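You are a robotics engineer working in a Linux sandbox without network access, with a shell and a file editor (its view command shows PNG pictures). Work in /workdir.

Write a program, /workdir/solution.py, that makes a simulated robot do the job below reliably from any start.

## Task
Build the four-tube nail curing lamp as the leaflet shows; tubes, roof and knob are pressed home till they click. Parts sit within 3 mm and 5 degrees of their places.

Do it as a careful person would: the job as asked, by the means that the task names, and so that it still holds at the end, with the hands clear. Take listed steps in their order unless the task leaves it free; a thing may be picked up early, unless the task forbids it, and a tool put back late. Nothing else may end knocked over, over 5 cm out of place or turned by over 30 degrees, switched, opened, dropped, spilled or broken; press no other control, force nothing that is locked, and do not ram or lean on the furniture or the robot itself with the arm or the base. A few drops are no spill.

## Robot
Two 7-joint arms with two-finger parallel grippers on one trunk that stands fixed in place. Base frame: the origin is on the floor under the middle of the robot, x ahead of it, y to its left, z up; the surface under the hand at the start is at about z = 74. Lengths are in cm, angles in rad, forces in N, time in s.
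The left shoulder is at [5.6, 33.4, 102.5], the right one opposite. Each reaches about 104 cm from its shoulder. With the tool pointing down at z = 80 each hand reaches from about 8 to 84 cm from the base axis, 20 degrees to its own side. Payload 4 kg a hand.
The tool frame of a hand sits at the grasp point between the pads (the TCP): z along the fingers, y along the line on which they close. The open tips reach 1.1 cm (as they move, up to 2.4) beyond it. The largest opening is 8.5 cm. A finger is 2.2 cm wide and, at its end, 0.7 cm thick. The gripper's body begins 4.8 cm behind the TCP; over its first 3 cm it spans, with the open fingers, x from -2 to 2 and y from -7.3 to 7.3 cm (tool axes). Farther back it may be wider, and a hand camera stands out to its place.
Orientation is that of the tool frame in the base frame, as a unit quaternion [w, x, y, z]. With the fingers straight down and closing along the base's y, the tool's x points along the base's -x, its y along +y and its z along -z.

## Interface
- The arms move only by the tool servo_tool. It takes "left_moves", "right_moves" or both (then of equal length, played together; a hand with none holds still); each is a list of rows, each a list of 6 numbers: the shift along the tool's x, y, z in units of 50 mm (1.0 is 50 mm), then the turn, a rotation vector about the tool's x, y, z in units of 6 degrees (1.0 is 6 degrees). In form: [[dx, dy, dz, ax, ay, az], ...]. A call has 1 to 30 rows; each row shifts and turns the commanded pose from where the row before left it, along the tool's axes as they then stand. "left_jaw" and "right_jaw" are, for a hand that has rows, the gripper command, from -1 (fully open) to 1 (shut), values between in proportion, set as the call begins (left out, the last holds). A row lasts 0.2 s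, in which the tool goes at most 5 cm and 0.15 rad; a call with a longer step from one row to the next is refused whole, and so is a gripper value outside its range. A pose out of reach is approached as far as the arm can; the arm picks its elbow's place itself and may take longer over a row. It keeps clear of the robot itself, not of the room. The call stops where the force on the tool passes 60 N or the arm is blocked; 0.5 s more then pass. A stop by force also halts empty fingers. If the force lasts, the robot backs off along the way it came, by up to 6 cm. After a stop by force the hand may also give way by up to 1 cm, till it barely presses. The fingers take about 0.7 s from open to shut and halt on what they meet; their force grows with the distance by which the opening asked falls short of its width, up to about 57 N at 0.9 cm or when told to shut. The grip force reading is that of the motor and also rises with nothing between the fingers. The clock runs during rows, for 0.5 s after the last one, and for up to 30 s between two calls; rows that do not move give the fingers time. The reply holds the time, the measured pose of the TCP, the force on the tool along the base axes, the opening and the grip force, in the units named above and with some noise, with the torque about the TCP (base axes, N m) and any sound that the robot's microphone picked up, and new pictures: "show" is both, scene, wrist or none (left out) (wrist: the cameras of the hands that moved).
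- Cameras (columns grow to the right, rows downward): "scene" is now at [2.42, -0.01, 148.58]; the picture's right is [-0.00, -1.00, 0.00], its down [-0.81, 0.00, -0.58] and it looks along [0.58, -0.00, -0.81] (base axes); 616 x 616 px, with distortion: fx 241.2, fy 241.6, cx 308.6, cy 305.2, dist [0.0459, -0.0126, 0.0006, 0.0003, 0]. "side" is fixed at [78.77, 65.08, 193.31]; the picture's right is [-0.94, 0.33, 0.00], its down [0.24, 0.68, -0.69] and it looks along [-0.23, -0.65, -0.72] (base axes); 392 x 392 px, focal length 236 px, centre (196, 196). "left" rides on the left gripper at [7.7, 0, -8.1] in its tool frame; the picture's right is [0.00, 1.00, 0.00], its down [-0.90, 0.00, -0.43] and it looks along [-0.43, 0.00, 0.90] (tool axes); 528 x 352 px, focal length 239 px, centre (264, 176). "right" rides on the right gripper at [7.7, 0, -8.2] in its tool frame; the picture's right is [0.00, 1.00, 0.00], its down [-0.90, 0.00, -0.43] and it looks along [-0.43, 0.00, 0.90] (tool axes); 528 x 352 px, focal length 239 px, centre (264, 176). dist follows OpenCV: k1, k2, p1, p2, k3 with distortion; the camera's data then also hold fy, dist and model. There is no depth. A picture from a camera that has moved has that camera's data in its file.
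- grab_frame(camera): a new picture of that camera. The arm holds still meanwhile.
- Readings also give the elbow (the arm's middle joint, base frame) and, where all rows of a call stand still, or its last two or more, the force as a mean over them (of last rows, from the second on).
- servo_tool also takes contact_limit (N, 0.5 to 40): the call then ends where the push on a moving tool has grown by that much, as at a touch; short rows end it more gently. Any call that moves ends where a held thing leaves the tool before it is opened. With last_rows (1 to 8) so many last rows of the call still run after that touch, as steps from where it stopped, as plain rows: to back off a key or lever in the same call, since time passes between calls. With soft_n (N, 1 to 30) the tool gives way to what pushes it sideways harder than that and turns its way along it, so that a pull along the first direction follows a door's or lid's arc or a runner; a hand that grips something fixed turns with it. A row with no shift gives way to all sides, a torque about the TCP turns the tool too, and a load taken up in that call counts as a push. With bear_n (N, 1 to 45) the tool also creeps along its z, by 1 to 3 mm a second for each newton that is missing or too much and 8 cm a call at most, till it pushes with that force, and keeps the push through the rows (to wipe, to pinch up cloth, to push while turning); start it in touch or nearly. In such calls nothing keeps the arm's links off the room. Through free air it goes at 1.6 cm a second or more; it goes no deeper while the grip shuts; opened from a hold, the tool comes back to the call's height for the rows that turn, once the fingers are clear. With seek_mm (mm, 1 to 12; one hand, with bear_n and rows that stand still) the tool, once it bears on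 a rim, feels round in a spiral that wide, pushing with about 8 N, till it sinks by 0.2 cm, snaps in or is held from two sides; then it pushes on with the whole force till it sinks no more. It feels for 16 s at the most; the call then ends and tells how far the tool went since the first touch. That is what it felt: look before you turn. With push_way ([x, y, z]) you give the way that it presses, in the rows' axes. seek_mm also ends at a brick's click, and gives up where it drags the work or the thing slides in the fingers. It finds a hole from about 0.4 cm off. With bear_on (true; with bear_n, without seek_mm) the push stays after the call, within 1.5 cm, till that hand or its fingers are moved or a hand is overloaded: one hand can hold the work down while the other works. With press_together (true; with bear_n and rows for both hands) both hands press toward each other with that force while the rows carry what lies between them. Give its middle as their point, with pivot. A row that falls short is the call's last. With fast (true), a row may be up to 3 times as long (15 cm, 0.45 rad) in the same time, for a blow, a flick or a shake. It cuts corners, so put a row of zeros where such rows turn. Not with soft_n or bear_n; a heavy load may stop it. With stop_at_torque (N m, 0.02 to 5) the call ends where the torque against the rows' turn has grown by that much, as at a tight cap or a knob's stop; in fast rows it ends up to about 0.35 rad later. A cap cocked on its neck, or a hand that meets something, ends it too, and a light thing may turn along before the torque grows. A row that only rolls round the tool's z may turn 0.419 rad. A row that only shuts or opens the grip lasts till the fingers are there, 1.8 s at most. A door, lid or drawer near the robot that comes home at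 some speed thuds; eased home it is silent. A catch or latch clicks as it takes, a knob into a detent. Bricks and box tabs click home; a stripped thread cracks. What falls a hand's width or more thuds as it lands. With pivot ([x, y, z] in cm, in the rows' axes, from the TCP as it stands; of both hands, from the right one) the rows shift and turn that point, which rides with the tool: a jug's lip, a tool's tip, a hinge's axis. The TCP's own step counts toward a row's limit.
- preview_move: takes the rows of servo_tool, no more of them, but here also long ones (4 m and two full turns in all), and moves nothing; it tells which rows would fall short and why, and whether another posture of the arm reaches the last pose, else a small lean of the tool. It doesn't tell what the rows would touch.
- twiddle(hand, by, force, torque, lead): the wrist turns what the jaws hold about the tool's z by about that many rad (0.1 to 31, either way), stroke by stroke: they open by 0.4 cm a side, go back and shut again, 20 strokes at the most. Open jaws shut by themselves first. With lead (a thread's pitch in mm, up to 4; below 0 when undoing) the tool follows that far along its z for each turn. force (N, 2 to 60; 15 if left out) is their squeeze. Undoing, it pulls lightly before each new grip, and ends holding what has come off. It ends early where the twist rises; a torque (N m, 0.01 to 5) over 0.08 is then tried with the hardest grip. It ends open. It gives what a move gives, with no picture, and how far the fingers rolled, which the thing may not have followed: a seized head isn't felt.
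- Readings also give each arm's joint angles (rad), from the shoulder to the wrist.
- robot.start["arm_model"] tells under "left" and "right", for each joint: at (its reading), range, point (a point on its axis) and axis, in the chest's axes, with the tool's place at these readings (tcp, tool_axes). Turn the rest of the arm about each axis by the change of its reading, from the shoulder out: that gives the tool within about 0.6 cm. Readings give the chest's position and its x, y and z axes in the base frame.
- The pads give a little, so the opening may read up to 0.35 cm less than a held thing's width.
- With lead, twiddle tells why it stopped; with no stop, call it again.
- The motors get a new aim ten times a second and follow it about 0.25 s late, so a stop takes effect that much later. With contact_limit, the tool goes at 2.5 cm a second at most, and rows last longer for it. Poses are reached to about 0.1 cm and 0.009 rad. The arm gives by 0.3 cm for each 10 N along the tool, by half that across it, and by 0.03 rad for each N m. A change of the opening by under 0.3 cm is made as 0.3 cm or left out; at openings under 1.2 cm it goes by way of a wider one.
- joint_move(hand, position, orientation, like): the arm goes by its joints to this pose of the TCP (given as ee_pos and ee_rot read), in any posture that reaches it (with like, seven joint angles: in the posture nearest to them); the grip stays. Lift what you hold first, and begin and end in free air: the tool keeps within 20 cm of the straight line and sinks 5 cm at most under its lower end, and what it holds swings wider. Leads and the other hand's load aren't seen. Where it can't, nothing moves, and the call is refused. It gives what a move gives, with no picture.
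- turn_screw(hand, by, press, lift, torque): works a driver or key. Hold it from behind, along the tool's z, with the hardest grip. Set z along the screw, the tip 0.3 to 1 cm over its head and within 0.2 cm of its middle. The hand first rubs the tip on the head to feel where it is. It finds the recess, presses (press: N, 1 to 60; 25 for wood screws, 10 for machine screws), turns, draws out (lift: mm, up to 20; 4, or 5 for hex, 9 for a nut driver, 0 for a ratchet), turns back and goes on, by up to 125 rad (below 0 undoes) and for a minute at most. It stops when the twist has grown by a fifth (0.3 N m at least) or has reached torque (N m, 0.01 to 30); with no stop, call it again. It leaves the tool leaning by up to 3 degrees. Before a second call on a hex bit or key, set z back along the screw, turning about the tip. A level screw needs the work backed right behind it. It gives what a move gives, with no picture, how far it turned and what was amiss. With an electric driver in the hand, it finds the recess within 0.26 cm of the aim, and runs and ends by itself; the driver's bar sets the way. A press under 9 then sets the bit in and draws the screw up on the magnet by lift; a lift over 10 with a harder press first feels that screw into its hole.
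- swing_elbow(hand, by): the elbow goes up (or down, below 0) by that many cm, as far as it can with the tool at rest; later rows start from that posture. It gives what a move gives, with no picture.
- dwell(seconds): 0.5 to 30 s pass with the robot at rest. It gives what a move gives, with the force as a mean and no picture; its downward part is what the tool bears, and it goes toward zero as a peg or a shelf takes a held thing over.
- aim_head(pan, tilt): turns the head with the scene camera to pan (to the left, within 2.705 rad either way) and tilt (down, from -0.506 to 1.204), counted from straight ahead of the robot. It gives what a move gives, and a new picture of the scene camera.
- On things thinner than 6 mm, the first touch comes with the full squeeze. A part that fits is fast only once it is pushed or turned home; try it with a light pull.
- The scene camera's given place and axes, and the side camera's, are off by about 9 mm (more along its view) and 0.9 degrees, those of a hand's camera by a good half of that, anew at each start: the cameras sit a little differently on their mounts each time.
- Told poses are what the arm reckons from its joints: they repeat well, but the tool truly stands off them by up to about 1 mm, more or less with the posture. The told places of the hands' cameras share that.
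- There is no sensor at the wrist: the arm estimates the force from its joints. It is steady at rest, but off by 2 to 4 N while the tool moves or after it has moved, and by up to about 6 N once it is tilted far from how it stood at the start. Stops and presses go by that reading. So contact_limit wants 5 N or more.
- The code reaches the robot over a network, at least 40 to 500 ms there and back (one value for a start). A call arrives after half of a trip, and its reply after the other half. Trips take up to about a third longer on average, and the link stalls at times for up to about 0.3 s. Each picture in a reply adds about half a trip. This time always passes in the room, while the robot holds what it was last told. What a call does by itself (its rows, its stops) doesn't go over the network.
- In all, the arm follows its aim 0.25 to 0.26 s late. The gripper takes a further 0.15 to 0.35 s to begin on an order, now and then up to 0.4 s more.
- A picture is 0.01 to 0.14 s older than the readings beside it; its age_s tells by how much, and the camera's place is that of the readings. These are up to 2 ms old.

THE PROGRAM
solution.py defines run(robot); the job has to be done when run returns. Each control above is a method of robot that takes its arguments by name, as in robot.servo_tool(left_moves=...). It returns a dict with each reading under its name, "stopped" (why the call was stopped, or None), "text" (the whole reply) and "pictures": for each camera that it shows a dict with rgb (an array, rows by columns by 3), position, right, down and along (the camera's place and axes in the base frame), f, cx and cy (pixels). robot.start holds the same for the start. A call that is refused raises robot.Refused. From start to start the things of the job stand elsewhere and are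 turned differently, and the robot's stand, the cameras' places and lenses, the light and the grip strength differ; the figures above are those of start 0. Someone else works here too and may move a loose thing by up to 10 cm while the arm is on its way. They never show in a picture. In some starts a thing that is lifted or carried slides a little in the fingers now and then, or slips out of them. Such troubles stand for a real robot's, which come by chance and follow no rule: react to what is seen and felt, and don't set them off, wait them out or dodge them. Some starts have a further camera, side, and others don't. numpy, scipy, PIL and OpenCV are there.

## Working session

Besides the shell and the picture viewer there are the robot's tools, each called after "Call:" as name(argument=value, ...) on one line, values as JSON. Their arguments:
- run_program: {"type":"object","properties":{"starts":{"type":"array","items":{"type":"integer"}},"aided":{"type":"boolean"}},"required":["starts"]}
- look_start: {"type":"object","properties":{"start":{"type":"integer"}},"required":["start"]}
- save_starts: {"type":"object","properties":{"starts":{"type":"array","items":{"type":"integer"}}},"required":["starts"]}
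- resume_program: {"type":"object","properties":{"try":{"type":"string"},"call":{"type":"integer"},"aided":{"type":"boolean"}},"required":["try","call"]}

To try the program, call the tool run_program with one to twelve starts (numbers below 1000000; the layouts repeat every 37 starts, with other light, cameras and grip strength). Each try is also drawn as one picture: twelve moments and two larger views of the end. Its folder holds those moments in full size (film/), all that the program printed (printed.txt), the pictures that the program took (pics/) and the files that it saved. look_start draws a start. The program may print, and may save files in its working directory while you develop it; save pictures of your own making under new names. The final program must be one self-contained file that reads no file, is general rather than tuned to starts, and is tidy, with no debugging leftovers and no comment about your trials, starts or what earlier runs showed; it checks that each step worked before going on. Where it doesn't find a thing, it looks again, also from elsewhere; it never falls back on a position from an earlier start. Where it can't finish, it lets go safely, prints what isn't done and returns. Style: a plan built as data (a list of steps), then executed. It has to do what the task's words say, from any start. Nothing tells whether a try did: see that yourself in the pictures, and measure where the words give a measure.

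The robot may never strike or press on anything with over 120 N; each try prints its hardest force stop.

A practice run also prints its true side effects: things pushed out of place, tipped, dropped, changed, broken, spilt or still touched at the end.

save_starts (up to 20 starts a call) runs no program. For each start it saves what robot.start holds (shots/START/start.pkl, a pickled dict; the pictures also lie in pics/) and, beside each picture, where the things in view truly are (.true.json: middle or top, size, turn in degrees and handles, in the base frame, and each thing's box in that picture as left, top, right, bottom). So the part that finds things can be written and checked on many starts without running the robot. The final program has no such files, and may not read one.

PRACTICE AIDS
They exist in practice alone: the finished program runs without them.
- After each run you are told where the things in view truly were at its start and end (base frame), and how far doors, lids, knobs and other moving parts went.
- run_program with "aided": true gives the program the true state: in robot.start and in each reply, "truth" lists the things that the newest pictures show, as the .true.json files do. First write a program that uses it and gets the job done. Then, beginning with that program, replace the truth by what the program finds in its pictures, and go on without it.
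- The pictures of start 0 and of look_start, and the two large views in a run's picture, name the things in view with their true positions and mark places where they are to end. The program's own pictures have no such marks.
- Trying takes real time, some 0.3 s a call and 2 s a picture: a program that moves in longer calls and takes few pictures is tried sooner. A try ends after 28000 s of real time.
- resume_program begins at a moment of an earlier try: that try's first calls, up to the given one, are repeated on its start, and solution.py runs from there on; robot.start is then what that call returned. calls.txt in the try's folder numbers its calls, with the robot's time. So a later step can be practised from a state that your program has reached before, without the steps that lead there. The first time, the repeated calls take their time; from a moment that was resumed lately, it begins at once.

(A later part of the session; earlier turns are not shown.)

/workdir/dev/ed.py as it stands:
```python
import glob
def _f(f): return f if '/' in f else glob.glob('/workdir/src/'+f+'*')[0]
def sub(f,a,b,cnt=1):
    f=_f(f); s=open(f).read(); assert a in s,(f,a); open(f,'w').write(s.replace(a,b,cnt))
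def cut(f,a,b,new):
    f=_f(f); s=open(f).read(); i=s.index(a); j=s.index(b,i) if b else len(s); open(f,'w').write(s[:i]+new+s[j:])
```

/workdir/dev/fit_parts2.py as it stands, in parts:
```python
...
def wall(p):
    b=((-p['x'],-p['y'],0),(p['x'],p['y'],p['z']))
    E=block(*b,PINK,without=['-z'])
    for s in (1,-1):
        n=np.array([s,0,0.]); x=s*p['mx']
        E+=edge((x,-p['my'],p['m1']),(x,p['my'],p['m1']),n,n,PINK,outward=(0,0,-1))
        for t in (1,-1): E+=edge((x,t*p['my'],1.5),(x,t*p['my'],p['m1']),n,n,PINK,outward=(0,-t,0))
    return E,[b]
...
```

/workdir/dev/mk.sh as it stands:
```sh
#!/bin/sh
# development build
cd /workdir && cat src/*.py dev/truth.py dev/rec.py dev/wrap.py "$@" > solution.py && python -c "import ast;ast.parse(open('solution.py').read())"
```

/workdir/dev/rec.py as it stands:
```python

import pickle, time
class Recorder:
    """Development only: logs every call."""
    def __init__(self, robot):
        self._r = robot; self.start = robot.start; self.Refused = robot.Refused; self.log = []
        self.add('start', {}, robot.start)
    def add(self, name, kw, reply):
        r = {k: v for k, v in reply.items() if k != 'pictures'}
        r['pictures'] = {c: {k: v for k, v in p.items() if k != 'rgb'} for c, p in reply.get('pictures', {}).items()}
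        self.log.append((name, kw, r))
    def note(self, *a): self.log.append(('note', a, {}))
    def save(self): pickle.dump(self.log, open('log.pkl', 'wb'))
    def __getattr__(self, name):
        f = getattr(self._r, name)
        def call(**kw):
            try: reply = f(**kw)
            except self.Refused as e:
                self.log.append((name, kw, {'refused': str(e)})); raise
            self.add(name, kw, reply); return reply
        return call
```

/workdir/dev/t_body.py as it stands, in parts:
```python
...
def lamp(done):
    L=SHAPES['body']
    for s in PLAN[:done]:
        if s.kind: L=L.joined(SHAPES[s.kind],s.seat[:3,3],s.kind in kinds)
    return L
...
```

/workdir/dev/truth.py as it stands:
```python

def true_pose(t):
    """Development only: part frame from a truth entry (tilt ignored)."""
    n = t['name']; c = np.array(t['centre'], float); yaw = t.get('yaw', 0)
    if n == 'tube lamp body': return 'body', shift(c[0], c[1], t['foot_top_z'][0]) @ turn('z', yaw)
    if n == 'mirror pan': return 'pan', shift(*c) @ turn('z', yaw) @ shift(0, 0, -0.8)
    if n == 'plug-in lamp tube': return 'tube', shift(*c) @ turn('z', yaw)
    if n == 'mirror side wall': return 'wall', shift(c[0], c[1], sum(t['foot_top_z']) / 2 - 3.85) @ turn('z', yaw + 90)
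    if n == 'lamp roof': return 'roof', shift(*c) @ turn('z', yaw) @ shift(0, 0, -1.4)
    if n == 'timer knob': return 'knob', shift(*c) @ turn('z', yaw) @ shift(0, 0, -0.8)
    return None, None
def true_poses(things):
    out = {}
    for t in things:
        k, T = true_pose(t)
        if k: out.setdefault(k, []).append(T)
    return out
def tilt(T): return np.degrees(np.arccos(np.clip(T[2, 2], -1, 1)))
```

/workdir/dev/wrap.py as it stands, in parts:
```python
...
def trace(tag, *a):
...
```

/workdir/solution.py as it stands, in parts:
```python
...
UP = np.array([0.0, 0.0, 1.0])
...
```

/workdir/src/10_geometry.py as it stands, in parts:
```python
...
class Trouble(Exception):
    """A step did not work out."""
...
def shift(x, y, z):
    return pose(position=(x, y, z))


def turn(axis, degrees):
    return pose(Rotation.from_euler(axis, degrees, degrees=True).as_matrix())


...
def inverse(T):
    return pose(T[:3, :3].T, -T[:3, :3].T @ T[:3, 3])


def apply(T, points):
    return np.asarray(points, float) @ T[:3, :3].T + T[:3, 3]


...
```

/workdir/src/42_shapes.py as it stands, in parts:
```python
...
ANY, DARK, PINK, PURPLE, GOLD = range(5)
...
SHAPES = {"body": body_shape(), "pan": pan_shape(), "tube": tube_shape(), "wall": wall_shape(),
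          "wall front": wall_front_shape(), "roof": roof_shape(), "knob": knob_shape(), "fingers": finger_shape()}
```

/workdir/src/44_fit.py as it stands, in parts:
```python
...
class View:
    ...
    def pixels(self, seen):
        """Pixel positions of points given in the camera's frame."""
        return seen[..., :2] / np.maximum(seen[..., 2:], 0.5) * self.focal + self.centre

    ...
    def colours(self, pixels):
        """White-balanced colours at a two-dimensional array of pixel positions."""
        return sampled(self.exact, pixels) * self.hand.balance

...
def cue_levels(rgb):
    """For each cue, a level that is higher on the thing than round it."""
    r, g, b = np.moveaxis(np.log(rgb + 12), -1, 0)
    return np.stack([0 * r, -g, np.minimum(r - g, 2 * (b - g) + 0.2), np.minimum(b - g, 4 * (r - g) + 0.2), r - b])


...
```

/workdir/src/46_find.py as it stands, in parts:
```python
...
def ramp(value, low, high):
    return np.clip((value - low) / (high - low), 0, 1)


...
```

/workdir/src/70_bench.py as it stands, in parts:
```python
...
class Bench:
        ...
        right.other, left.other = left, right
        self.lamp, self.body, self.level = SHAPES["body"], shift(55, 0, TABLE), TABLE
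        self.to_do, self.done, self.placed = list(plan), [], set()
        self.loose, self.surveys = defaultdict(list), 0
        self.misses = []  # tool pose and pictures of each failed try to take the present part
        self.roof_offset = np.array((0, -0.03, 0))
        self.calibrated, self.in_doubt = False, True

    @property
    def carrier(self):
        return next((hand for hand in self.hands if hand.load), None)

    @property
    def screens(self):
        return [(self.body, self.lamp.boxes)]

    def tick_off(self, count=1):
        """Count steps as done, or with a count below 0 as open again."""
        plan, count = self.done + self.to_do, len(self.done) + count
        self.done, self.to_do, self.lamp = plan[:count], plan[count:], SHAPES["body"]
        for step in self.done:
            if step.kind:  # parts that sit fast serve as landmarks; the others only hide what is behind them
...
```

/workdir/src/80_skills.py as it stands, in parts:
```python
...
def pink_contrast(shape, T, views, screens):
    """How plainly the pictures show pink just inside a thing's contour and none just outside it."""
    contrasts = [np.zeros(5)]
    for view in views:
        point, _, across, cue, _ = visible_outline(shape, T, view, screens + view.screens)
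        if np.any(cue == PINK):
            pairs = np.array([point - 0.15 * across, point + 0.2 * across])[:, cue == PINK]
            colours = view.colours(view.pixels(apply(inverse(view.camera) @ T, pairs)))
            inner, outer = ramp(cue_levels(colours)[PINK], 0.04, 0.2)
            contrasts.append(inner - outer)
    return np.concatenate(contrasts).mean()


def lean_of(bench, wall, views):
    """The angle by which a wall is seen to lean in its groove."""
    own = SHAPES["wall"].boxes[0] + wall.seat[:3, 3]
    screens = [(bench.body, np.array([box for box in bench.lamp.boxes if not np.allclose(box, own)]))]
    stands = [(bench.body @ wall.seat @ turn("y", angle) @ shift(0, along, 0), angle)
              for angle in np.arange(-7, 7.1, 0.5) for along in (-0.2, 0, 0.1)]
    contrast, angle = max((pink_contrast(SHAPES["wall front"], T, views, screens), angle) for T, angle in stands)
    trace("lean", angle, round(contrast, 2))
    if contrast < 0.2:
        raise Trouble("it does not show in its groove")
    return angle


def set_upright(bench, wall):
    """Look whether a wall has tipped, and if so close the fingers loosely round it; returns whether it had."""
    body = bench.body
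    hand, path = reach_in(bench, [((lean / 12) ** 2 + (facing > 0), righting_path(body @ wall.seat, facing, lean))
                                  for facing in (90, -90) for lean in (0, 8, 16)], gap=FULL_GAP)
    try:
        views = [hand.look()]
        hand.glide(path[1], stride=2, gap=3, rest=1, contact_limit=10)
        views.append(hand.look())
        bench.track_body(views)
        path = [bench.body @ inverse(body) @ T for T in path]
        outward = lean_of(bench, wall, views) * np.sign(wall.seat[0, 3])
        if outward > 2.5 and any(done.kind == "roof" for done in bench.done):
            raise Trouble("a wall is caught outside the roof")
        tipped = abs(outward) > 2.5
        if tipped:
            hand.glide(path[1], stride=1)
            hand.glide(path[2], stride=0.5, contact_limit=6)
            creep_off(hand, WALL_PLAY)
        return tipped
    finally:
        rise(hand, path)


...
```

```bash
cd /workdir; python - <<'EOF'
exec(open('/workdir/dev/ed.py').read())
sub('80','''            colours = view.colours(view.pixels(apply(inverse(view.camera) @ T, pairs)))
            inner, outer = ramp(cue_levels(colours)[PINK], 0.04, 0.2)
''','''            r, g, b = np.moveaxis(view.colours(view.pixels(apply(inverse(view.camera) @ T, pairs))), -1, 0)
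            inner, outer = ramp(r - g + np.minimum(b - g + 8, 0), 7, 29)
''',1)
cut('80','def lean_of(bench, wall, views):','def set_upright(bench, wall):','''def lean_of(bench, wall, views):
    """The angle by which a wall is seen to lean outwards. Under the roof, it is either inside the skirt or outside."""
    own = SHAPES["wall"].boxes[0] + wall.seat[:3, 3]
    screens = [(bench.body, np.array([box for box in bench.lamp.boxes if not np.allclose(box, own)]))]
    stands = [(bench.body @ wall.seat @ turn("y", angle * np.sign(wall.seat[0, 3])) @ shift(0, along, 0), angle)
              for angle in np.arange(-7, 7.1, 0.5) for along in (-0.2, 0, 0.1)
              if not (bench.roofed and 1.5 < angle < 6.5)]
    contrast, angle = max((pink_contrast(SHAPES["wall front"], T, views, screens), angle) for T, angle in stands)
    trace("lean", angle * np.sign(wall.seat[0, 3]), round(contrast, 2))
    if contrast < 0.2:
        raise Trouble("it does not show in its groove")
    return angle


''')
sub('80','''        outward = lean_of(bench, wall, views) * np.sign(wall.seat[0, 3])
        if outward > 2.5 and any(done.kind == "roof" for done in bench.done):
''','''        outward = lean_of(bench, wall, views)
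        if outward > 2.5 and bench.roofed:
''',1)
sub('70','''    @property
    def screens(self):''','''    @property
    def roofed(self):
        return any(step.kind == "roof" for step in self.done)

    @property
    def screens(self):''',1)
EOF
python dev/final.py; sed -n '/^def pink_contrast/,$p' src/80_skills.py; cat src/46_find.py
```

```text
1932 lines; longest 120 False
def pink_contrast(shape, T, views, screens):
    """How plainly the pictures show pink just inside a thing's contour and none just outside it."""
    contrasts = [np.zeros(5)]
    for view in views:
        point, _, across, cue, _ = visible_outline(shape, T, view, screens + view.screens)
        if np.any(cue == PINK):
            pairs = np.array([point - 0.15 * across, point + 0.2 * across])[:, cue == PINK]
            r, g, b = np.moveaxis(view.colours(view.pixels(apply(inverse(view.camera) @ T, pairs))), -1, 0)
            inner, outer = ramp(r - g + np.minimum(b - g + 8, 0), 7, 29)
            contrasts.append(inner - outer)
    return np.concatenate(contrasts).mean()


def lean_of(bench, wall, views):
    """The angle by which a wall is seen to lean outwards. Under the roof, it is either inside the skirt or outside."""
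    own = SHAPES["wall"].boxes[0] + wall.seat[:3, 3]
    screens = [(bench.body, np.array([box for box in bench.lamp.boxes if not np.allclose(box, own)]))]
    stands = [(bench.body @ wall.seat @ turn("y", angle * np.sign(wall.seat[0, 3])) @ shift(0, along, 0), angle)
              for angle in np.arange(-7, 7.1, 0.5) for along in (-0.2, 0, 0.1)
              if not (bench.roofed and 1.5 < angle < 6.5)]
    contrast, angle = max((pink_contrast(SHAPES["wall front"], T, views, screens), angle) for T, angle in stands)
    trace("lean", angle * np.sign(wall.seat[0, 3]), round(contrast, 2))
    if contrast < 0.2:
        raise Trouble("it does not show in its groove")
    return angle


def set_upright(bench, wall):
    """Look whether a wall has tipped, and if so close the fingers loosely round it; returns whether it had."""
    body = bench.body
    hand, path = reach_in(bench, [((lean / 12) ** 2 + (facing > 0), righting_path(body @ wall.seat, facing, lean))
                                  for facing in (90, -90) for lean in (0, 8, 16)], gap=FULL_GAP)
    try:
        views = [hand.look()]
        hand.glide(path[1], stride=2, gap=3, rest=1, contact_limit=10)
        views.append(hand.look())
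        bench.track_body(views)
        path = [bench.body @ inverse(body) @ T for T in path]
        outward = lean_of(bench, wall, views)
        if outward > 2.5 and bench.roofed:
            raise Trouble("a wall is caught outside the roof")
        tipped = abs(outward) > 2.5
        if tipped:
            hand.glide(path[1], stride=1)
            hand.glide(path[2], stride=0.5, contact_limit=6)
            creep_off(hand, WALL_PLAY)
        return tipped
    finally:
        rise(hand, path)


def check_walls(bench, step):
    """See that both walls stand upright, and do so afresh whenever one of them had to be touched."""
    for wall in [done for done in bench.done[::-1] if done.kind == "wall"]:
        if set_upright(bench, wall):
            bench.tick_off(-step.rests_on)
            raise Setback("a wall had tipped")


# ---------------------------------------------------------------- finding things by their colours

CELL = 0.25
WHITE, PLAIN, ROSE, VIOLET, BRASS, GREEN, BUSY = range(7)


def ramp(value, low, high):
    return np.clip((value - low) / (high - low), 0, 1)


def colour_classes(view):
    """For each pixel, how well it fits each of the colours; a last channel says that it is not hidden."""
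    r, g, b = np.moveaxis(np.log(cv2.GaussianBlur(view.exact, (0, 0), 0.7) * view.hand.balance + 12), -1, 0)
    light = np.minimum(np.minimum(r, g), b)
    plain = ramp(np.hypot(r - g, b - g), 0.13, 0.05)
    classes = np.stack([ramp(light - np.percentile(light, 97), -0.4, -0.1) * (0.5 + 0.5 * plain), plain,
                        ramp(r - g, 0.04, 0.13) * ramp(b - g, -0.13, -0.04) * ramp(r - b, -0.04, 0.03),
                        ramp(b - g, 0.15, 0.3) * ramp(r - g, -0.08, 0.02),
                        ramp(r - b, 0.35, 0.8), ramp(g - r, 0.03, 0.09),
                        ramp(np.hypot(*np.gradient(cv2.GaussianBlur(b, (0, 0), 1))), 0.015, 0.06), np.ones_like(r)])
    free = np.ones(r.shape, np.uint8)
    for box in finger_boxes(view.gap):
        corners = apply(inverse(view.hand.mount), list(itertools.product(*box.T)))
        cv2.fillConvexPoly(free, cv2.convexHull(view.pixels(corners).astype(np.int32)), 0)
    return (classes * free).astype(np.float32)


def area(x, y, z, colour, weight):
    """A mark: points on a level rectangle, which should (or with a weight below 0 should not) show a colour."""
    axes = [np.linspace(a, b, 1 + int(np.ceil(np.sqrt(1.5 * (b - a))))) for a, b in (x, y)]
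    points = np.array(list(itertools.product(*axes)))
    return [(points, z, colour, weight / len(points))]


def border(x, y, z, colour, weight):
    return [mark for xs, ys in (((x[0], x[0]), y), ((x[1], x[1]), y), (x, (y[0], y[0])), (x, (y[1], y[1])))
            for mark in area(xs, ys, z, colour, weight / 4)]


MARKS = {
    "body": area((-11.6, 11.6), (5.6, 9.9), 9.2, WHITE, 0.6) + area((-9, 9), (-10, -9), 1.1, WHITE, 0.2)
            + area((-9, 9), (-9, -1), 1.1, WHITE, 0.2) + area((-11, 11), (-11.5, -11.5), 1.1, WHITE, -0.3)
            + area((-13.2, -13.2), (-10, 0), 1.1, WHITE, -0.15) + area((13.2, 13.2), (-10, 0), 1.1, WHITE, -0.15)
            + border((-13, 13), (4.2, 11.3), 9.2, WHITE, -0.3),
    "pan": area((-9, 9), (-6.5, -6.5), 1.2, ROSE, 0.6) + area((-8.5, 8.5), (-3, 5.8), 0, PLAIN, 0.4)
           + border((-10.6, 10.6), (-8.3, 7.8), 0, PLAIN, -0.25) + border((-8.5, 8.5), (-9, -3.5), 1.2, ROSE, -0.6),
    "tube": area((-1.1, 1.1), (4.3, 6.1), 1, VIOLET, 0.6) + border((-2.7, 2.7), (2.2, 8.8), 1, VIOLET, -0.6)
            + area((-0.7, -0.7), (-7, 2), 0.6, PLAIN, 0.2) + area((0.7, 0.7), (-7, 2), 0.6, PLAIN, 0.2),
    "wall": area((0, 0), (-6.8, 6.8), 7.6, ROSE, 1) + border((-1.4, 1.4), (-8.2, 8.2), 7.6, ROSE, -1.2),
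    "roof": border((-11.2, 11.2), (-6.2, 6.2), 1.2, ROSE, 0.6) + border((-6, 6), (-3.5, 3.5), 1.2, ROSE, 0.4)
            + border((-12.8, 12.8), (-7.9, 7.9), 1.2, ROSE, -0.6),
    "knob": area((-0.7, 0.7), (-0.7, 0.7), 0.8, BRASS, 1) + area((-0.8, 0.8), (-0.8, 0.8), 0.8, BUSY, 0.6)
            + border((-2.3, 2.3), (-2.3, 2.3), 0.8, BRASS, -1) + border((-2.3, 2.3), (-2.3, 2.3), 0.8, BUSY, -0.8),
}
HEADINGS = {"body": range(0, 360, 4), "pan": range(0, 360, 3), "tube": range(0, 360, 5),
            "wall": range(0, 180, 3), "roof": range(0, 180, 4), "knob": (0,)}


def candidates(kind, views, level, centre, reach, count):
    """The most promising upright poses within reach of a centre, with their scores."""
    margin = int(18 / CELL)
    xs, ys = (np.arange(c - r - margin * CELL, c + r + margin * CELL, CELL) for c, r in zip(centre, reach))
    ground = np.stack([*np.meshgrid(xs, ys, indexing="ij"), np.full((len(xs), len(ys)), level)], axis=-1)
    maps = {}
    for z in {mark[1] for mark in MARKS[kind]}:
        total = sum(view.from_above(ground + z * UP) for view in views)
        maps[z] = total / np.maximum(total[-1], 1)
    size = np.array([len(xs), len(ys)]) - 2 * margin
    best, best_heading = np.full(size, -np.inf, np.float32), np.zeros(size)
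    for angle in HEADINGS[kind]:
        score = np.zeros(size, np.float32)
        for points, z, colour, weight in MARKS[kind]:
            for i, j in np.round(points @ turn("z", angle)[:2, :2].T / CELL).astype(int) + margin:
                score += np.float32(weight) * maps[z][colour, i:i + size[0], j:j + size[1]]
        best_heading[score > best] = angle
        best = np.maximum(best, score)
    found = []
    for _ in range(count):
        i, j = np.unravel_index(np.argmax(best), size)
        if best[i, j] > 0.2:
            found.append((best[i, j], shift(xs[i + margin], ys[j + margin], level) @ turn("z", best_heading[i, j])))
        cv2.circle(best, (int(j), int(i)), int(2 / CELL), 0, -1)
    return found


def table_outline(views, level):
    """The convex outline of the green table top."""
    ground = np.stack([*np.mgrid[0:130, -90:90], np.full((130, 180), level)], axis=-1)
    total = sum(view.from_above(ground) for view in views)
    green = (total[GREEN] > 0.5 * np.maximum(total[-1], 1)).astype(np.uint8)
    _, labels, stats, _ = cv2.connectedComponentsWithStats(cv2.erode(green, np.ones((2, 2))))
    large = np.flatnonzero(stats[1:, cv2.CC_STAT_AREA] > 60) + 1
    points = ground[np.isin(labels, large)] if len(large) else ground.reshape(-1, 3)
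    return cv2.convexHull(points[:, :2].astype(np.float32))
```

Call:
run_program(starts=[1000,1003,1006,1009,1012,1015])

```text
start 1000: the program ran to its end; ended at 790 s after 399 calls; force stops 0; side effects: none; picture: runs/046_start1000/film.png
truly, at the start (base frame, cm): tube lamp body middle [60.0, 7.0, 79.1], turned -90.0 degrees; mirror pan middle [50.8, -22.5, 76.3], turned 79.0 degrees; mirror side wall middle [71.0, 41.0, 78.6], turned -90.0 degrees; mirror side wall middle [76.0, 41.0, 78.6], turned -90.0 degrees; plug-in lamp tube middle [58.7, 47.0, 75.8], turned -90.0 degrees; plug-in lamp tube middle [58.7, 41.5, 75.8], turned -90.0 degrees; plug-in lamp tube middle [58.7, 36.0, 75.8], turned -90.0 degrees; plug-in lamp tube middle [58.7, 30.5, 75.8], turned -90.0 degrees; lamp roof middle [78.0, -28.8, 75.8], turned 4.0 degrees; timer knob middle [73.5, 27.5, 75.6], turned -90.0 degrees; lamp tube board middle [63.5, 36.5, 75.2], turned -90.0 degrees; lamp cover board middle [63.7, -23.5, 74.7], turned -91.0 degrees
truly, at the end (base frame, cm): tube lamp body middle [59.7, 6.6, 79.1], turned -91.0 degrees; mirror pan middle [58.0, 6.7, 75.9], turned -91.0 degrees; mirror side wall middle [57.4, 17.8, 78.9], turned 179.0 degrees; mirror side wall middle [56.9, -4.5, 78.9], turned 179.0 degrees; plug-in lamp tube middle [58.0, -1.4, 79.2], turned -91.0 degrees; plug-in lamp tube middle [58.2, 9.3, 81.2], turned -91.0 degrees; plug-in lamp tube middle [58.1, 3.9, 81.2], turned -91.0 degrees; lamp roof middle [57.7, 6.7, 83.4], turned 89.0 degrees; timer knob middle [67.4, -0.5, 84.0], turned -108.0 degrees; purple towel middle [63.4, -51.7, 76.2], its own corners [[63.4, -44.2, 74.3], [51.9, -53.8, 74.9], [73.4, -58.3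, 74.3], [60.9, -44.5, 79.7]], 29% lying open; lamp tube board middle [63.5, 36.5, 75.2], turned -90.0 degrees
The lamp is built.

start 1003: the program ran to its end; ended at 825 s after 414 calls; force stops 0; side effects: none; picture: runs/046_start1003/film.png
truly, at the start (base frame, cm): tube lamp body middle [55.0, -13.0, 79.1], turned -90.0 degrees; mirror pan middle [43.8, -41.6, 76.1], turned -172.0 degrees; mirror side wall middle [66.0, 21.0, 78.6], turned -90.0 degrees; mirror side wall middle [71.0, 21.0, 78.6], turned -90.0 degrees; plug-in lamp tube middle [53.7, 27.0, 75.8], turned -90.0 degrees; plug-in lamp tube middle [53.7, 21.5, 75.8], turned -90.0 degrees; plug-in lamp tube middle [53.7, 16.0, 75.8], turned -90.0 degrees; plug-in lamp tube middle [53.7, 10.5, 75.8], turned -90.0 degrees; lamp roof middle [63.9, -42.9, 76.2], turned -85.0 degrees; timer knob middle [68.5, 7.5, 75.6], turned -90.0 degrees; lamp tube board middle [58.5, 16.5, 75.2], turned -90.0 degrees; lamp cover board middle [56.7, -43.5, 74.7], turned -85.0 degrees
truly, at the end (base frame, cm): tube lamp body middle [54.8, -13.5, 79.1], turned -91.0 degrees; mirror pan middle [53.1, -13.4, 75.9], turned -91.0 degrees; mirror side wall middle [51.9, -24.6, 78.9], turned 179.0 degrees; mirror side wall middle [52.4, -2.2, 78.9], turned 179.0 degrees; plug-in lamp tube middle [53.4, -5.3, 79.2], turned -91.0 degrees; plug-in lamp tube middle [53.0, -21.5, 79.2], turned -91.0 degrees; plug-in lamp tube middle [53.3, -10.7, 81.2], turned -91.0 degrees; plug-in lamp tube middle [53.2, -16.1, 81.2], turned -91.0 degrees; lamp roof middle [52.7, -13.4, 83.4], turned -92.0 degrees; timer knob middle [62.4, -20.7, 84.0], turned -107.0 degrees; lamp cover board middle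 [56.7, -43.5, 74.7], turned -85.0 degrees; purple towel middle [58.4, -71.7, 76.2], its own corners [[58.4, -64.2, 74.3], [46.9, -73.8, 74.9], [68.4, -78.3, 74.3], [55.9, -64.5, 79.7]], 29% lying open
check the walls: a wall had tipped
The lamp is built.

start 1006: the program ran to its end; ended at 835 s after 393 calls; force stops 0; side effects: none; picture: runs/046_start1006/film.png
truly, at the start (base frame, cm): tube lamp body middle [50.8, -12.1, 79.1], turned 89.0 degrees; mirror pan middle [39.5, -44.5, 76.2], turned -98.0 degrees; mirror side wall middle [61.0, 21.0, 78.6], turned -90.0 degrees; mirror side wall middle [66.0, 21.0, 78.6], turned -90.0 degrees; plug-in lamp tube middle [48.7, 27.0, 75.8], turned -90.0 degrees; plug-in lamp tube middle [48.7, 21.5, 75.8], turned -90.0 degrees; plug-in lamp tube middle [48.7, 16.0, 75.8], turned -90.0 degrees; plug-in lamp tube middle [48.7, 10.5, 75.8], turned -90.0 degrees; lamp roof middle [60.1, -42.6, 76.2], turned -92.0 degrees; timer knob middle [63.5, 7.5, 75.6], turned -90.0 degrees; lamp cover board middle [52.9, -42.3, 74.7], turned -92.0 degrees; lamp tube board middle [53.5, 16.5, 75.2], turned -90.0 degrees; tube lamp leaflet middle [80.7, -16.3, 87.3], turned -87.0 degrees
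truly, at the end (base frame, cm): tube lamp body middle [49.9, -11.7, 79.1], turned 91.0 degrees; mirror pan middle [51.6, -11.8, 75.9], turned 91.0 degrees; mirror side wall middle [52.3, -0.5, 78.9], turned -179.0 degrees; mirror side wall middle [52.7, -22.8, 78.9], turned -179.0 degrees; plug-in lamp tube middle [51.3, -3.6, 79.2], turned 91.0 degrees; plug-in lamp tube middle [51.4, -9.0, 81.2], turned 91.0 degrees; plug-in lamp tube middle [51.5, -14.4, 81.2], turned 91.0 degrees; plug-in lamp tube middle [51.6, -19.8, 79.2], turned 91.0 degrees; lamp roof middle [52.0, -11.7, 83.4], turned -89.0 degrees; timer knob middle [42.0, -4.8, 84.0], turned -121.0 degrees; lamp cover board middle [52.9, -42.3, 74.7], turned -92.0 degrees; purple towel middle [53.4, -71.7, 76.2], its own corners [[53.4, -64.2, 74.3], [41.9, -73.8, 74.9], [63.4, -78.3, 74.3], [50.9, -64.5, 79.7]], 29% lying open; lamp tube board middle [53.5, 16.5, 75.2], turned -90.0 degrees
The lamp is built.

start 1009: the program ran to its end; ended at 1011 s after 493 calls; force stops 0; side effects: none; picture: runs/046_start1009/film.png
truly, at the start (base frame, cm): tube lamp body middle [60.0, -8.0, 79.1], turned -90.0 degrees; mirror pan middle [50.6, -37.3, 76.3], turned -115.0 degrees; mirror side wall middle [71.0, 26.0, 78.6], turned -90.0 degrees; mirror side wall middle [76.0, 26.0, 78.6], turned -90.0 degrees; plug-in lamp tube middle [58.7, 32.0, 75.8], turned -90.0 degrees; plug-in lamp tube middle [58.7, 26.5, 75.8], turned -90.0 degrees; plug-in lamp tube middle [58.7, 21.0, 75.8], turned -90.0 degrees; plug-in lamp tube middle [58.7, 15.5, 75.8], turned -90.0 degrees; lamp roof middle [69.8, -36.4, 76.2], turned -92.0 degrees; timer knob middle [73.5, 12.5, 75.6], turned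 -90.0 degrees; lamp tube board middle [63.5, 21.5, 75.2], turned -90.0 degrees; lamp cover board middle [62.6, -36.1, 74.7], turned -92.0 degrees
truly, at the end (base frame, cm): tube lamp body middle [60.1, -9.7, 79.1], turned -91.0 degrees; mirror pan middle [58.3, -9.5, 75.9], turned -91.0 degrees; mirror side wall middle [57.6, 1.6, 78.9], turned 179.0 degrees; mirror side wall middle [57.3, -20.9, 78.9], turned -1.0 degrees; plug-in lamp tube middle [58.6, -1.5, 79.2], turned -91.0 degrees; plug-in lamp tube middle [58.4, -17.7, 79.2], turned -91.0 degrees; plug-in lamp tube middle [58.5, -6.9, 81.2], turned -91.0 degrees; plug-in lamp tube middle [58.4, -12.3, 81.2], turned -91.0 degrees; lamp roof middle [58.0, -9.6, 83.4], turned -91.0 degrees; timer knob middle [67.8, -16.8, 84.0], turned -98.0 degrees; lamp cover board middle [62.6, -36.1, 74.7], turned -92.0 degrees; purple towel middle [63.4, -66.7, 76.2], its own corners [[63.4, -59.2, 74.3], [51.9, -68.8, 74.9], [73.4, -73.3, 74.3], [60.9, -59.5, 79.7]], 29% lying open
press on the timer knob: it did not click
press on the timer knob: it was put back
press on the timer knob: it did not click
check the walls under the roof: a wall had tipped
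check the walls under the roof: a wall had tipped
The lamp is built.

start 1012: the program ran to its end; ended at 1114 s after 523 calls; force stops 0; side effects: none; picture: runs/046_start1012/film.png
truly, at the start (base frame, cm): tube lamp body middle [60.0, -8.0, 79.1], turned -90.0 degrees; mirror pan middle [56.5, -37.7, 76.3], turned -92.0 degrees; mirror side wall middle [71.0, 26.0, 78.6], turned -90.0 degrees; mirror side wall middle [76.0, 26.0, 78.6], turned -90.0 degrees; plug-in lamp tube middle [58.7, 32.0, 75.8], turned -90.0 degrees; plug-in lamp tube middle [58.7, 26.5, 75.8], turned -90.0 degrees; plug-in lamp tube middle [58.7, 21.0, 75.8], turned -90.0 degrees; plug-in lamp tube middle [58.7, 15.5, 75.8], turned -90.0 degrees; lamp roof middle [71.1, -38.2, 76.2], turned -92.0 degrees; timer knob middle [73.5, 12.5, 75.6], turned -90.0 degrees; lamp cover board middle [63.9, -37.9, 74.7], turned -92.0 degrees; lamp tube board middle [63.5, 21.5, 75.2], turned -90.0 degrees
truly, at the end (base frame, cm): tube lamp body middle [59.9, -8.1, 79.1], turned -92.0 degrees; mirror pan middle [58.2, -8.1, 75.9], turned -92.0 degrees; mirror side wall middle [57.6, 3.2, 78.9], turned 178.0 degrees; mirror side wall middle [57.0, -19.2, 78.9], turned -2.0 degrees; plug-in lamp tube middle [58.5, 0.0, 79.2], turned -92.0 degrees; plug-in lamp tube middle [58.1, -16.2, 79.2], turned -92.0 degrees; plug-in lamp tube middle [58.4, -5.4, 81.2], turned -92.0 degrees; plug-in lamp tube middle [58.2, -10.8, 81.2], turned -92.0 degrees; lamp roof middle [57.8, -8.1, 83.4], turned -92.0 degrees; timer knob middle [67.5, -15.3, 84.0], turned -103.0 degrees; lamp cover board middle [63.9, -37.9, 74.7], turned -92.0 degrees; purple towel middle [63.4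, -66.7, 76.2], its own corners [[63.4, -59.2, 74.3], [51.9, -68.8, 74.9], [73.4, -73.3, 74.3], [60.9, -59.5, 79.7]], 29% lying open
check the walls: a wall had tipped
stand in the left wall: it sat beside its place
check the walls: a wall had tipped
check the walls: a wall had tipped
press on the timer knob: it has turned in the fingers
press on the timer knob: it was put back
The lamp is built.

start 1015: the program ran to its end; ended at 863 s after 411 calls; force stops 0; side effects: none; picture: runs/046_start1015/film.png
truly, at the start (base frame, cm): tube lamp body middle [50.0, 7.0, 79.1], turned -90.0 degrees; mirror pan middle [43.9, -23.2, 76.3], turned -84.0 degrees; mirror side wall middle [61.0, 41.0, 78.6], turned -90.0 degrees; mirror side wall middle [66.0, 41.0, 78.6], turned -90.0 degrees; plug-in lamp tube middle [48.7, 47.0, 75.8], turned -90.0 degrees; plug-in lamp tube middle [48.7, 41.5, 75.8], turned -90.0 degrees; plug-in lamp tube middle [48.7, 36.0, 75.8], turned -90.0 degrees; plug-in lamp tube middle [48.7, 30.5, 75.8], turned -90.0 degrees; lamp roof middle [58.4, -21.6, 76.2], turned -84.0 degrees; timer knob middle [63.5, 27.5, 75.6], turned -90.0 degrees; lamp tube board middle [53.5, 36.5, 75.2], turned -90.0 degrees; lamp cover board middle [51.3, -22.4, 74.7], turned -84.0 degrees
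truly, at the end (base frame, cm): tube lamp body middle [49.8, 6.9, 79.1], turned -92.0 degrees; mirror pan middle [48.0, 6.9, 75.9], turned -92.0 degrees; mirror side wall middle [46.7, -4.2, 78.9], turned 178.0 degrees; mirror side wall middle [47.4, 18.1, 78.9], turned 178.0 degrees; plug-in lamp tube middle [48.4, 15.0, 79.2], turned -92.0 degrees; plug-in lamp tube middle [47.9, -1.2, 79.2], turned -92.0 degrees; plug-in lamp tube middle [48.2, 9.6, 81.2], turned -92.0 degrees; plug-in lamp tube middle [48.1, 4.2, 81.2], turned -92.0 degrees; lamp roof middle [47.7, 7.0, 83.4], turned -92.0 degrees; timer knob middle [57.3, -0.3, 84.0], turned -121.0 degrees; purple towel middle [53.4, -51.7, 76.2], its own corners [[53.4, -44.2, 74.3], [41.9, -53.8, 74.9], [63.4, -58.3, 74.3], [50.9, -44.5, 79.7]], 29% lying open; lamp tube board middle [53.5, 36.5, 75.2], turned -90.0 degrees; lamp cover board middle [51.3, -22.4, 74.7], turned -84.0 degrees
press on the roof: it is not where it was seen
The lamp is built.
```

```bash
cd /workdir; cat > dev/check.py <<'EOF'
import sys,numpy as np
from scipy.optimize import least_squares
SE={'p':[(0,-1.7,75.9)],'w':[(-11.2,-2.6,78.9),(11.2,-2.6,78.9)],'t':[(x,-1.55,z) for x,z in((-8.1,79.2),(8.1,79.2),(-2.7,81.2),(2.7,81.2))],'r':[(0,-2.1,83.4)],'k':[(7,7.75,84.0)]}
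for line in sys.stdin:
    if not line.strip(): continue
    name,*items=line.split(';'); items=[(i.split()[0],*map(float,i.split()[1:])) for i in items]
    _,bx,by,bz,ba=items[0]
    def errs(a):
        c,s=np.cos(np.radians(a)),np.sin(np.radians(a)); out=[]
        for k,x,y,z,t in items[1:]:
            p=np.array([c*(x-bx)+s*(y-by),-s*(x-bx)+c*(y-by),z]); out.append((k,min((p-q for q in SE[k]),key=np.linalg.norm),t))
        return out
    # the body's turn is printed to a whole degree: refine it within that rounding on the clicked parts
    a=min(np.linspace(ba-.5,ba+.5,21),key=lambda a:sum(e@e for k,e,_ in errs(a) if k in 'tk'))
    E=errs(a); ang=[abs((t-ba+45)%90-45) for k,_,t in E if k!='k']
    print(name,'n=%d'%len(E),'worst %.2f cm'%max(np.linalg.norm(e) for _,e,_ in E),'turn %d'%max(ang),' '.join('%s%.2f'%(k,np.linalg.norm(e)) for k,e,_ in E))
EOF
python dev/check.py <<'EOF'
1000;b 59.7 6.6 79.1 -91;p 58.0 6.7 75.9 -91;w 57.4 17.8 78.9 179;w 56.9 -4.5 78.9 179;t 58.0 -1.4 79.2 -91;t 58.2 9.3 81.2 -91;t 58.1 3.9 81.2 -91;r 57.7 6.7 83.4 89;k 67.4 -0.5 84.0 0
1003;b 54.8 -13.5 79.1 -91;p 53.1 -13.4 75.9 -91;w 51.9 -24.6 78.9 179;w 52.4 -2.2 78.9 179;t 53.4 -5.3 79.2 -91;t 53.0 -21.5 79.2 -91;t 53.3 -10.7 81.2 -91;t 53.2 -16.1 81.2 -91;r 52.7 -13.4 83.4 -92;k 62.4 -20.7 84.0 0
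1006;b 49.9 -11.7 79.1 91;p 51.6 -11.8 75.9 91;w 52.3 -0.5 78.9 -179;w 52.7 -22.8 78.9 -179;t 51.3 -3.6 79.2 91;t 51.4 -9.0 81.2 91;t 51.5 -14.4 81.2 91;t 51.6 -19.8 79.2 91;r 52.0 -11.7 83.4 -89;k 42.0 -4.8 84.0 0
1009;b 60.1 -9.7 79.1 -91;p 58.3 -9.5 75.9 -91;w 57.6 1.6 78.9 179;w 57.3 -20.9 78.9 -1;t 58.6 -1.5 79.2 -91;t 58.4 -17.7 79.2 -91;t 58.5 -6.9 81.2 -91;t 58.4 -12.3 81.2 -91;r 58.0 -9.6 83.4 -91;k 67.8 -16.8 84.0 0
1012;b 59.9 -8.1 79.1 -92;p 58.2 -8.1 75.9 -92;w 57.6 3.2 78.9 178;w 57.0 -19.2 78.9 -2;t 58.5 0.0 79.2 -92;t 58.1 -16.2 79.2 -92;t 58.4 -5.4 81.2 -92;t 58.2 -10.8 81.2 -92;r 57.8 -8.1 83.4 -92;k 67.5 -15.3 84.0 0
1015;b 49.8 6.9 79.1 -92;p 48.0 6.9 75.9 -92;w 46.7 -4.2 78.9 178;w 47.4 18.1 78.9 178;t 48.4 15.0 79.2 -92;t 47.9 -1.2 79.2 -92;t 48.2 9.6 81.2 -92;t 48.1 4.2 81.2 -92;r 47.7 7.0 83.4 -92;k 57.3 -0.3 84.0 0
EOF
ls runs/046_start1009 | head; sed -n 345,460p runs/046_start1009/calls.txt | cut -c1-150 | awk '{printf "%s | ", $0} END {print ""}' | cut -c1-3500; ls runs/046_start1009/pics/*.png | sed 's#.*/##' | tail -42 | tr '\n' ' '
```

```text
1000 n=8 worst 0.15 cm turn 0 p0.08 w0.15 w0.08 t0.09 t0.02 t0.03 r0.12 k0.05
1003 n=9 worst 0.09 cm turn 1 p0.06 w0.04 w0.09 t0.08 t0.07 t0.06 t0.06 r0.05 k0.03
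1006 n=9 worst 0.13 cm turn 0 p0.13 w0.04 w0.05 t0.03 t0.03 t0.03 t0.03 r0.04 k0.05
1009 n=9 worst 0.20 cm turn 0 p0.20 w0.09 w0.06 t0.10 t0.09 t0.12 t0.14 r0.07 k0.05
1012 n=9 worst 0.09 cm turn 0 p0.04 w0.04 w0.03 t0.07 t0.06 t0.04 t0.09 r0.05 k0.04
1015 n=9 worst 0.18 cm turn 0 p0.11 w0.18 w0.14 t0.09 t0.13 t0.14 t0.09 r0.04 k0.05
calls.txt
film
film.png
pics
printed.txt
solution.py
345 674.6 s servo_tool | 346 676.6 s servo_tool | 347 678.6 s servo_tool | 348 680.6 s servo_tool | 349 682.6 s servo_tool | 350 684.5 s servo_tool | 351 685.3 s servo_tool | 352 687.1 s servo_tool | 353 689.1 s servo_tool | 354 690.1 s servo_tool | 355 692.8 s joint_move | 356 698.6 s joint_move | 357 703.2 s joint_move | 358 705.0 s joint_move | 359 705.8 s servo_tool | 360 706.6 s servo_tool | 361 707.4 s servo_tool | 362 709.5 s servo_tool | 363 710.4 s servo_tool | 364 712.4 s servo_tool | 365 713.8 s servo_tool | 366 715.2 s servo_tool | 367 716.6 s servo_tool | 368 721.4 s joint_move | 369 722.2 s servo_tool | 370 724.4 s joint_move | 371 726.0 s servo_tool | 372 732.9 s joint_move | 373 733.7 s servo_tool | 374 734.6 s servo_tool | 375 737.0 s servo_tool | 376 738.0 s servo_tool | 377 738.8 s servo_tool | 378 739.7 s servo_tool | 379 741.5 s servo_tool | 380 748.0 s servo_tool | 381 750.0 s servo_tool | 382 752.1 s servo_tool | 383 754.6 s servo_tool | 384 757.1 s servo_tool | 385 759.6 s servo_tool | 386 761.8 s servo_tool | 387 763.9 s servo_tool | 388 765.2 s servo_tool | 389 767.2 s servo_tool | 390 769.6 s servo_tool | 391 770.8 s servo_tool | 392 772.9 s joint_move | 393 773.7 s servo_tool | 394 776.7 s servo_tool | 395 781.7 s servo_tool | 396 783.1 s servo_tool | 397 785.0 s servo_tool | 398 786.4 s servo_tool | 399 787.9 s servo_tool | 400 789.3 s servo_tool | 401 790.1 s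 servo_tool | 402 792.2 s servo_tool | 403 793.0 s servo_tool | 404 795.2 s servo_tool | 405 796.4 s servo_tool | 406 797.8 s servo_tool | 407 799.0 s servo_tool | 408 799.9 s servo_tool | 409 802.1 s joint_move | 410 803.1 s servo_tool | 411 804.0 s servo_tool | 412 804.8 s servo_tool | 413 807.4 s servo_tool | 414 808.4 s servo_tool | 415 809.2 s servo_tool | 416 810.1 s servo_tool | 417 811.7 s servo_tool | 418 818.9 s servo_tool | 419 820.9 s servo_tool | 420 823.0 s servo_tool | 421 825.0 s servo_tool | 422 827.5 s servo_tool | 423 829.5 s servo_tool | 424 831.7 s servo_tool | 425 833.7 s servo_tool | 426 834.5 s servo_tool | 427 836.6 s servo_tool | 428 838.6 s servo_tool | 429 839.7 s servo_tool | 430 845.9 s joint_move | 431 856.4 s joint_move | 432 857.2 s servo_tool | 433 860.1 s joint_move | 434 860.9 s servo_tool | 435 868.0 s joint_move | 436 874.3 s joint_move | 437 883.0 s joint_move | 438 883.9 s servo_tool | 439 884.7 s servo_tool | 440 887.3 s servo_tool | 441 888.3 s servo_tool | 442 889.1 s servo_tool | 443 890.0 s servo_tool | 444 891.8 s servo_tool | 445 897.1 s servo_tool | 446 899.2 s servo_tool | 447 900.4 s servo_tool | 448 901.2 s servo_tool | 449 903.2 s servo_tool | 450 905.0 s servo_tool | 451 906.0 s servo_tool | 452 907.5 s servo_tool | 453 910.9 s joint_move | 454 918.7 s joint_move | 455 919.5 s servo_tool | 456 923.9 s servo_tool | 457 924.7 s servo_tool | 458 926.9 s servo_tool | 459 929.1 s servo_tool | 460 931.5 s servo_tool | 
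341_left.png 342_right.png 354_left.png 355_right.png 358_left.png 361_left.png 365_left.png 367_left.png 372_right.png 374_right.png 385_right.png 386_left.png 389_right.png 390_left.png 410_left.png 412_left.png 423_left.png 424_right.png 427_left.png 428_right.png 452_left.png 455_left.png 463_left.png 464_right.png 467_left.png 468_right.png 485_right.png 487_right.png 492_left.png 493_right.png 496_left.png 497_right.png 509_left.png 511_left.png 521_left.png 523_left.png 527_left.png 529_left.png 539_left.png 541_left.png 545_left.png 547_left.png 
```

```bash
cd /workdir; python - <<'EOF'
import cv2,numpy as np
n=['389_right','390_left','427_left','428_right','467_left','468_right']
ims=[cv2.imread(f'runs/046_start1009/pics/{k}.png') for k in n]
for i,k in zip(ims,n): cv2.putText(i,k,(3,14),0,.5,(255,0,0),1)
ims=[cv2.resize(i,None,fx=1.3,fy=1.3,interpolation=cv2.INTER_CUBIC) for i in ims]
cv2.imwrite('pics/m.png',np.vstack([np.hstack(ims[i:i+2]) for i in (0,2,4)]))
EOF
```

```text
(no output)
```

View /workdir/pics/m.png

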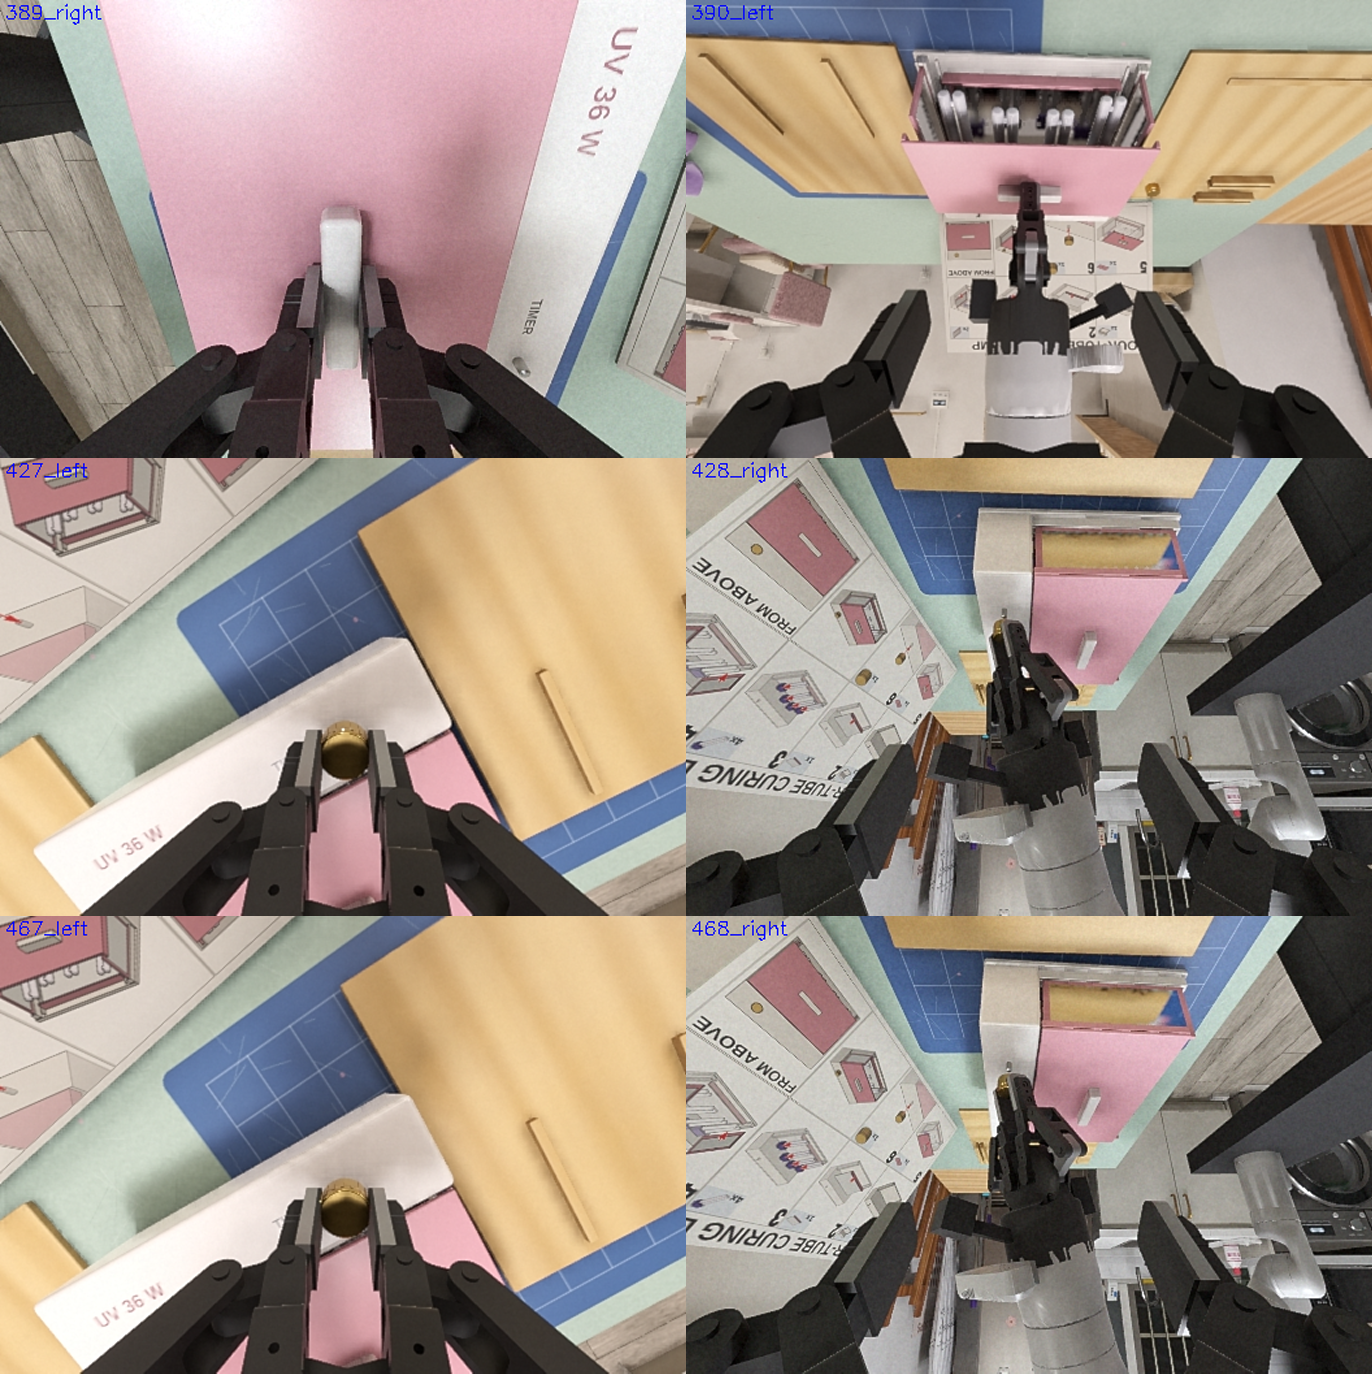

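```bash
cd /workdir; cp solution.py dev/clean_046.py; cat > dev/x8.py <<'EOF'

def experiment(robot):
    def say(tag, r):
        w, x, y, z = r["left_ee_rot"]; R = Rotation.from_quat([x, y, z, w]).as_matrix()
        things = robot.grab_frame(camera="left")["truth"]
        print(tag, r["left_ee_pos"], "z", R[:, 2], "y", R[:, 1], "F", r["left_ft_force"], "T", r["left_wrist_torque"], r["left_finger_gap"], r.get("heard"), (r.get("stopped") or "")[:70],
              [(t["name"][-4:], t["centre"], t["yaw"], t["tilt"]) for t in things if "knob" in t["name"] or "body" in t["name"]])
        return (R.T @ -UP).tolist()
    way = say("start", robot.start)
    way = say("seek", robot.servo_tool(left_moves=[[0] * 6] * 3, bear_n=10, seek_mm=5, push_way=way))
    for f in (20, 28, 36, 45):
        way = say(f, robot.servo_tool(left_moves=[[0] * 6] * 7, bear_n=f, push_way=way))
EOF
sh dev/mk.sh dev/x8.py
```

```text
(no output)
```

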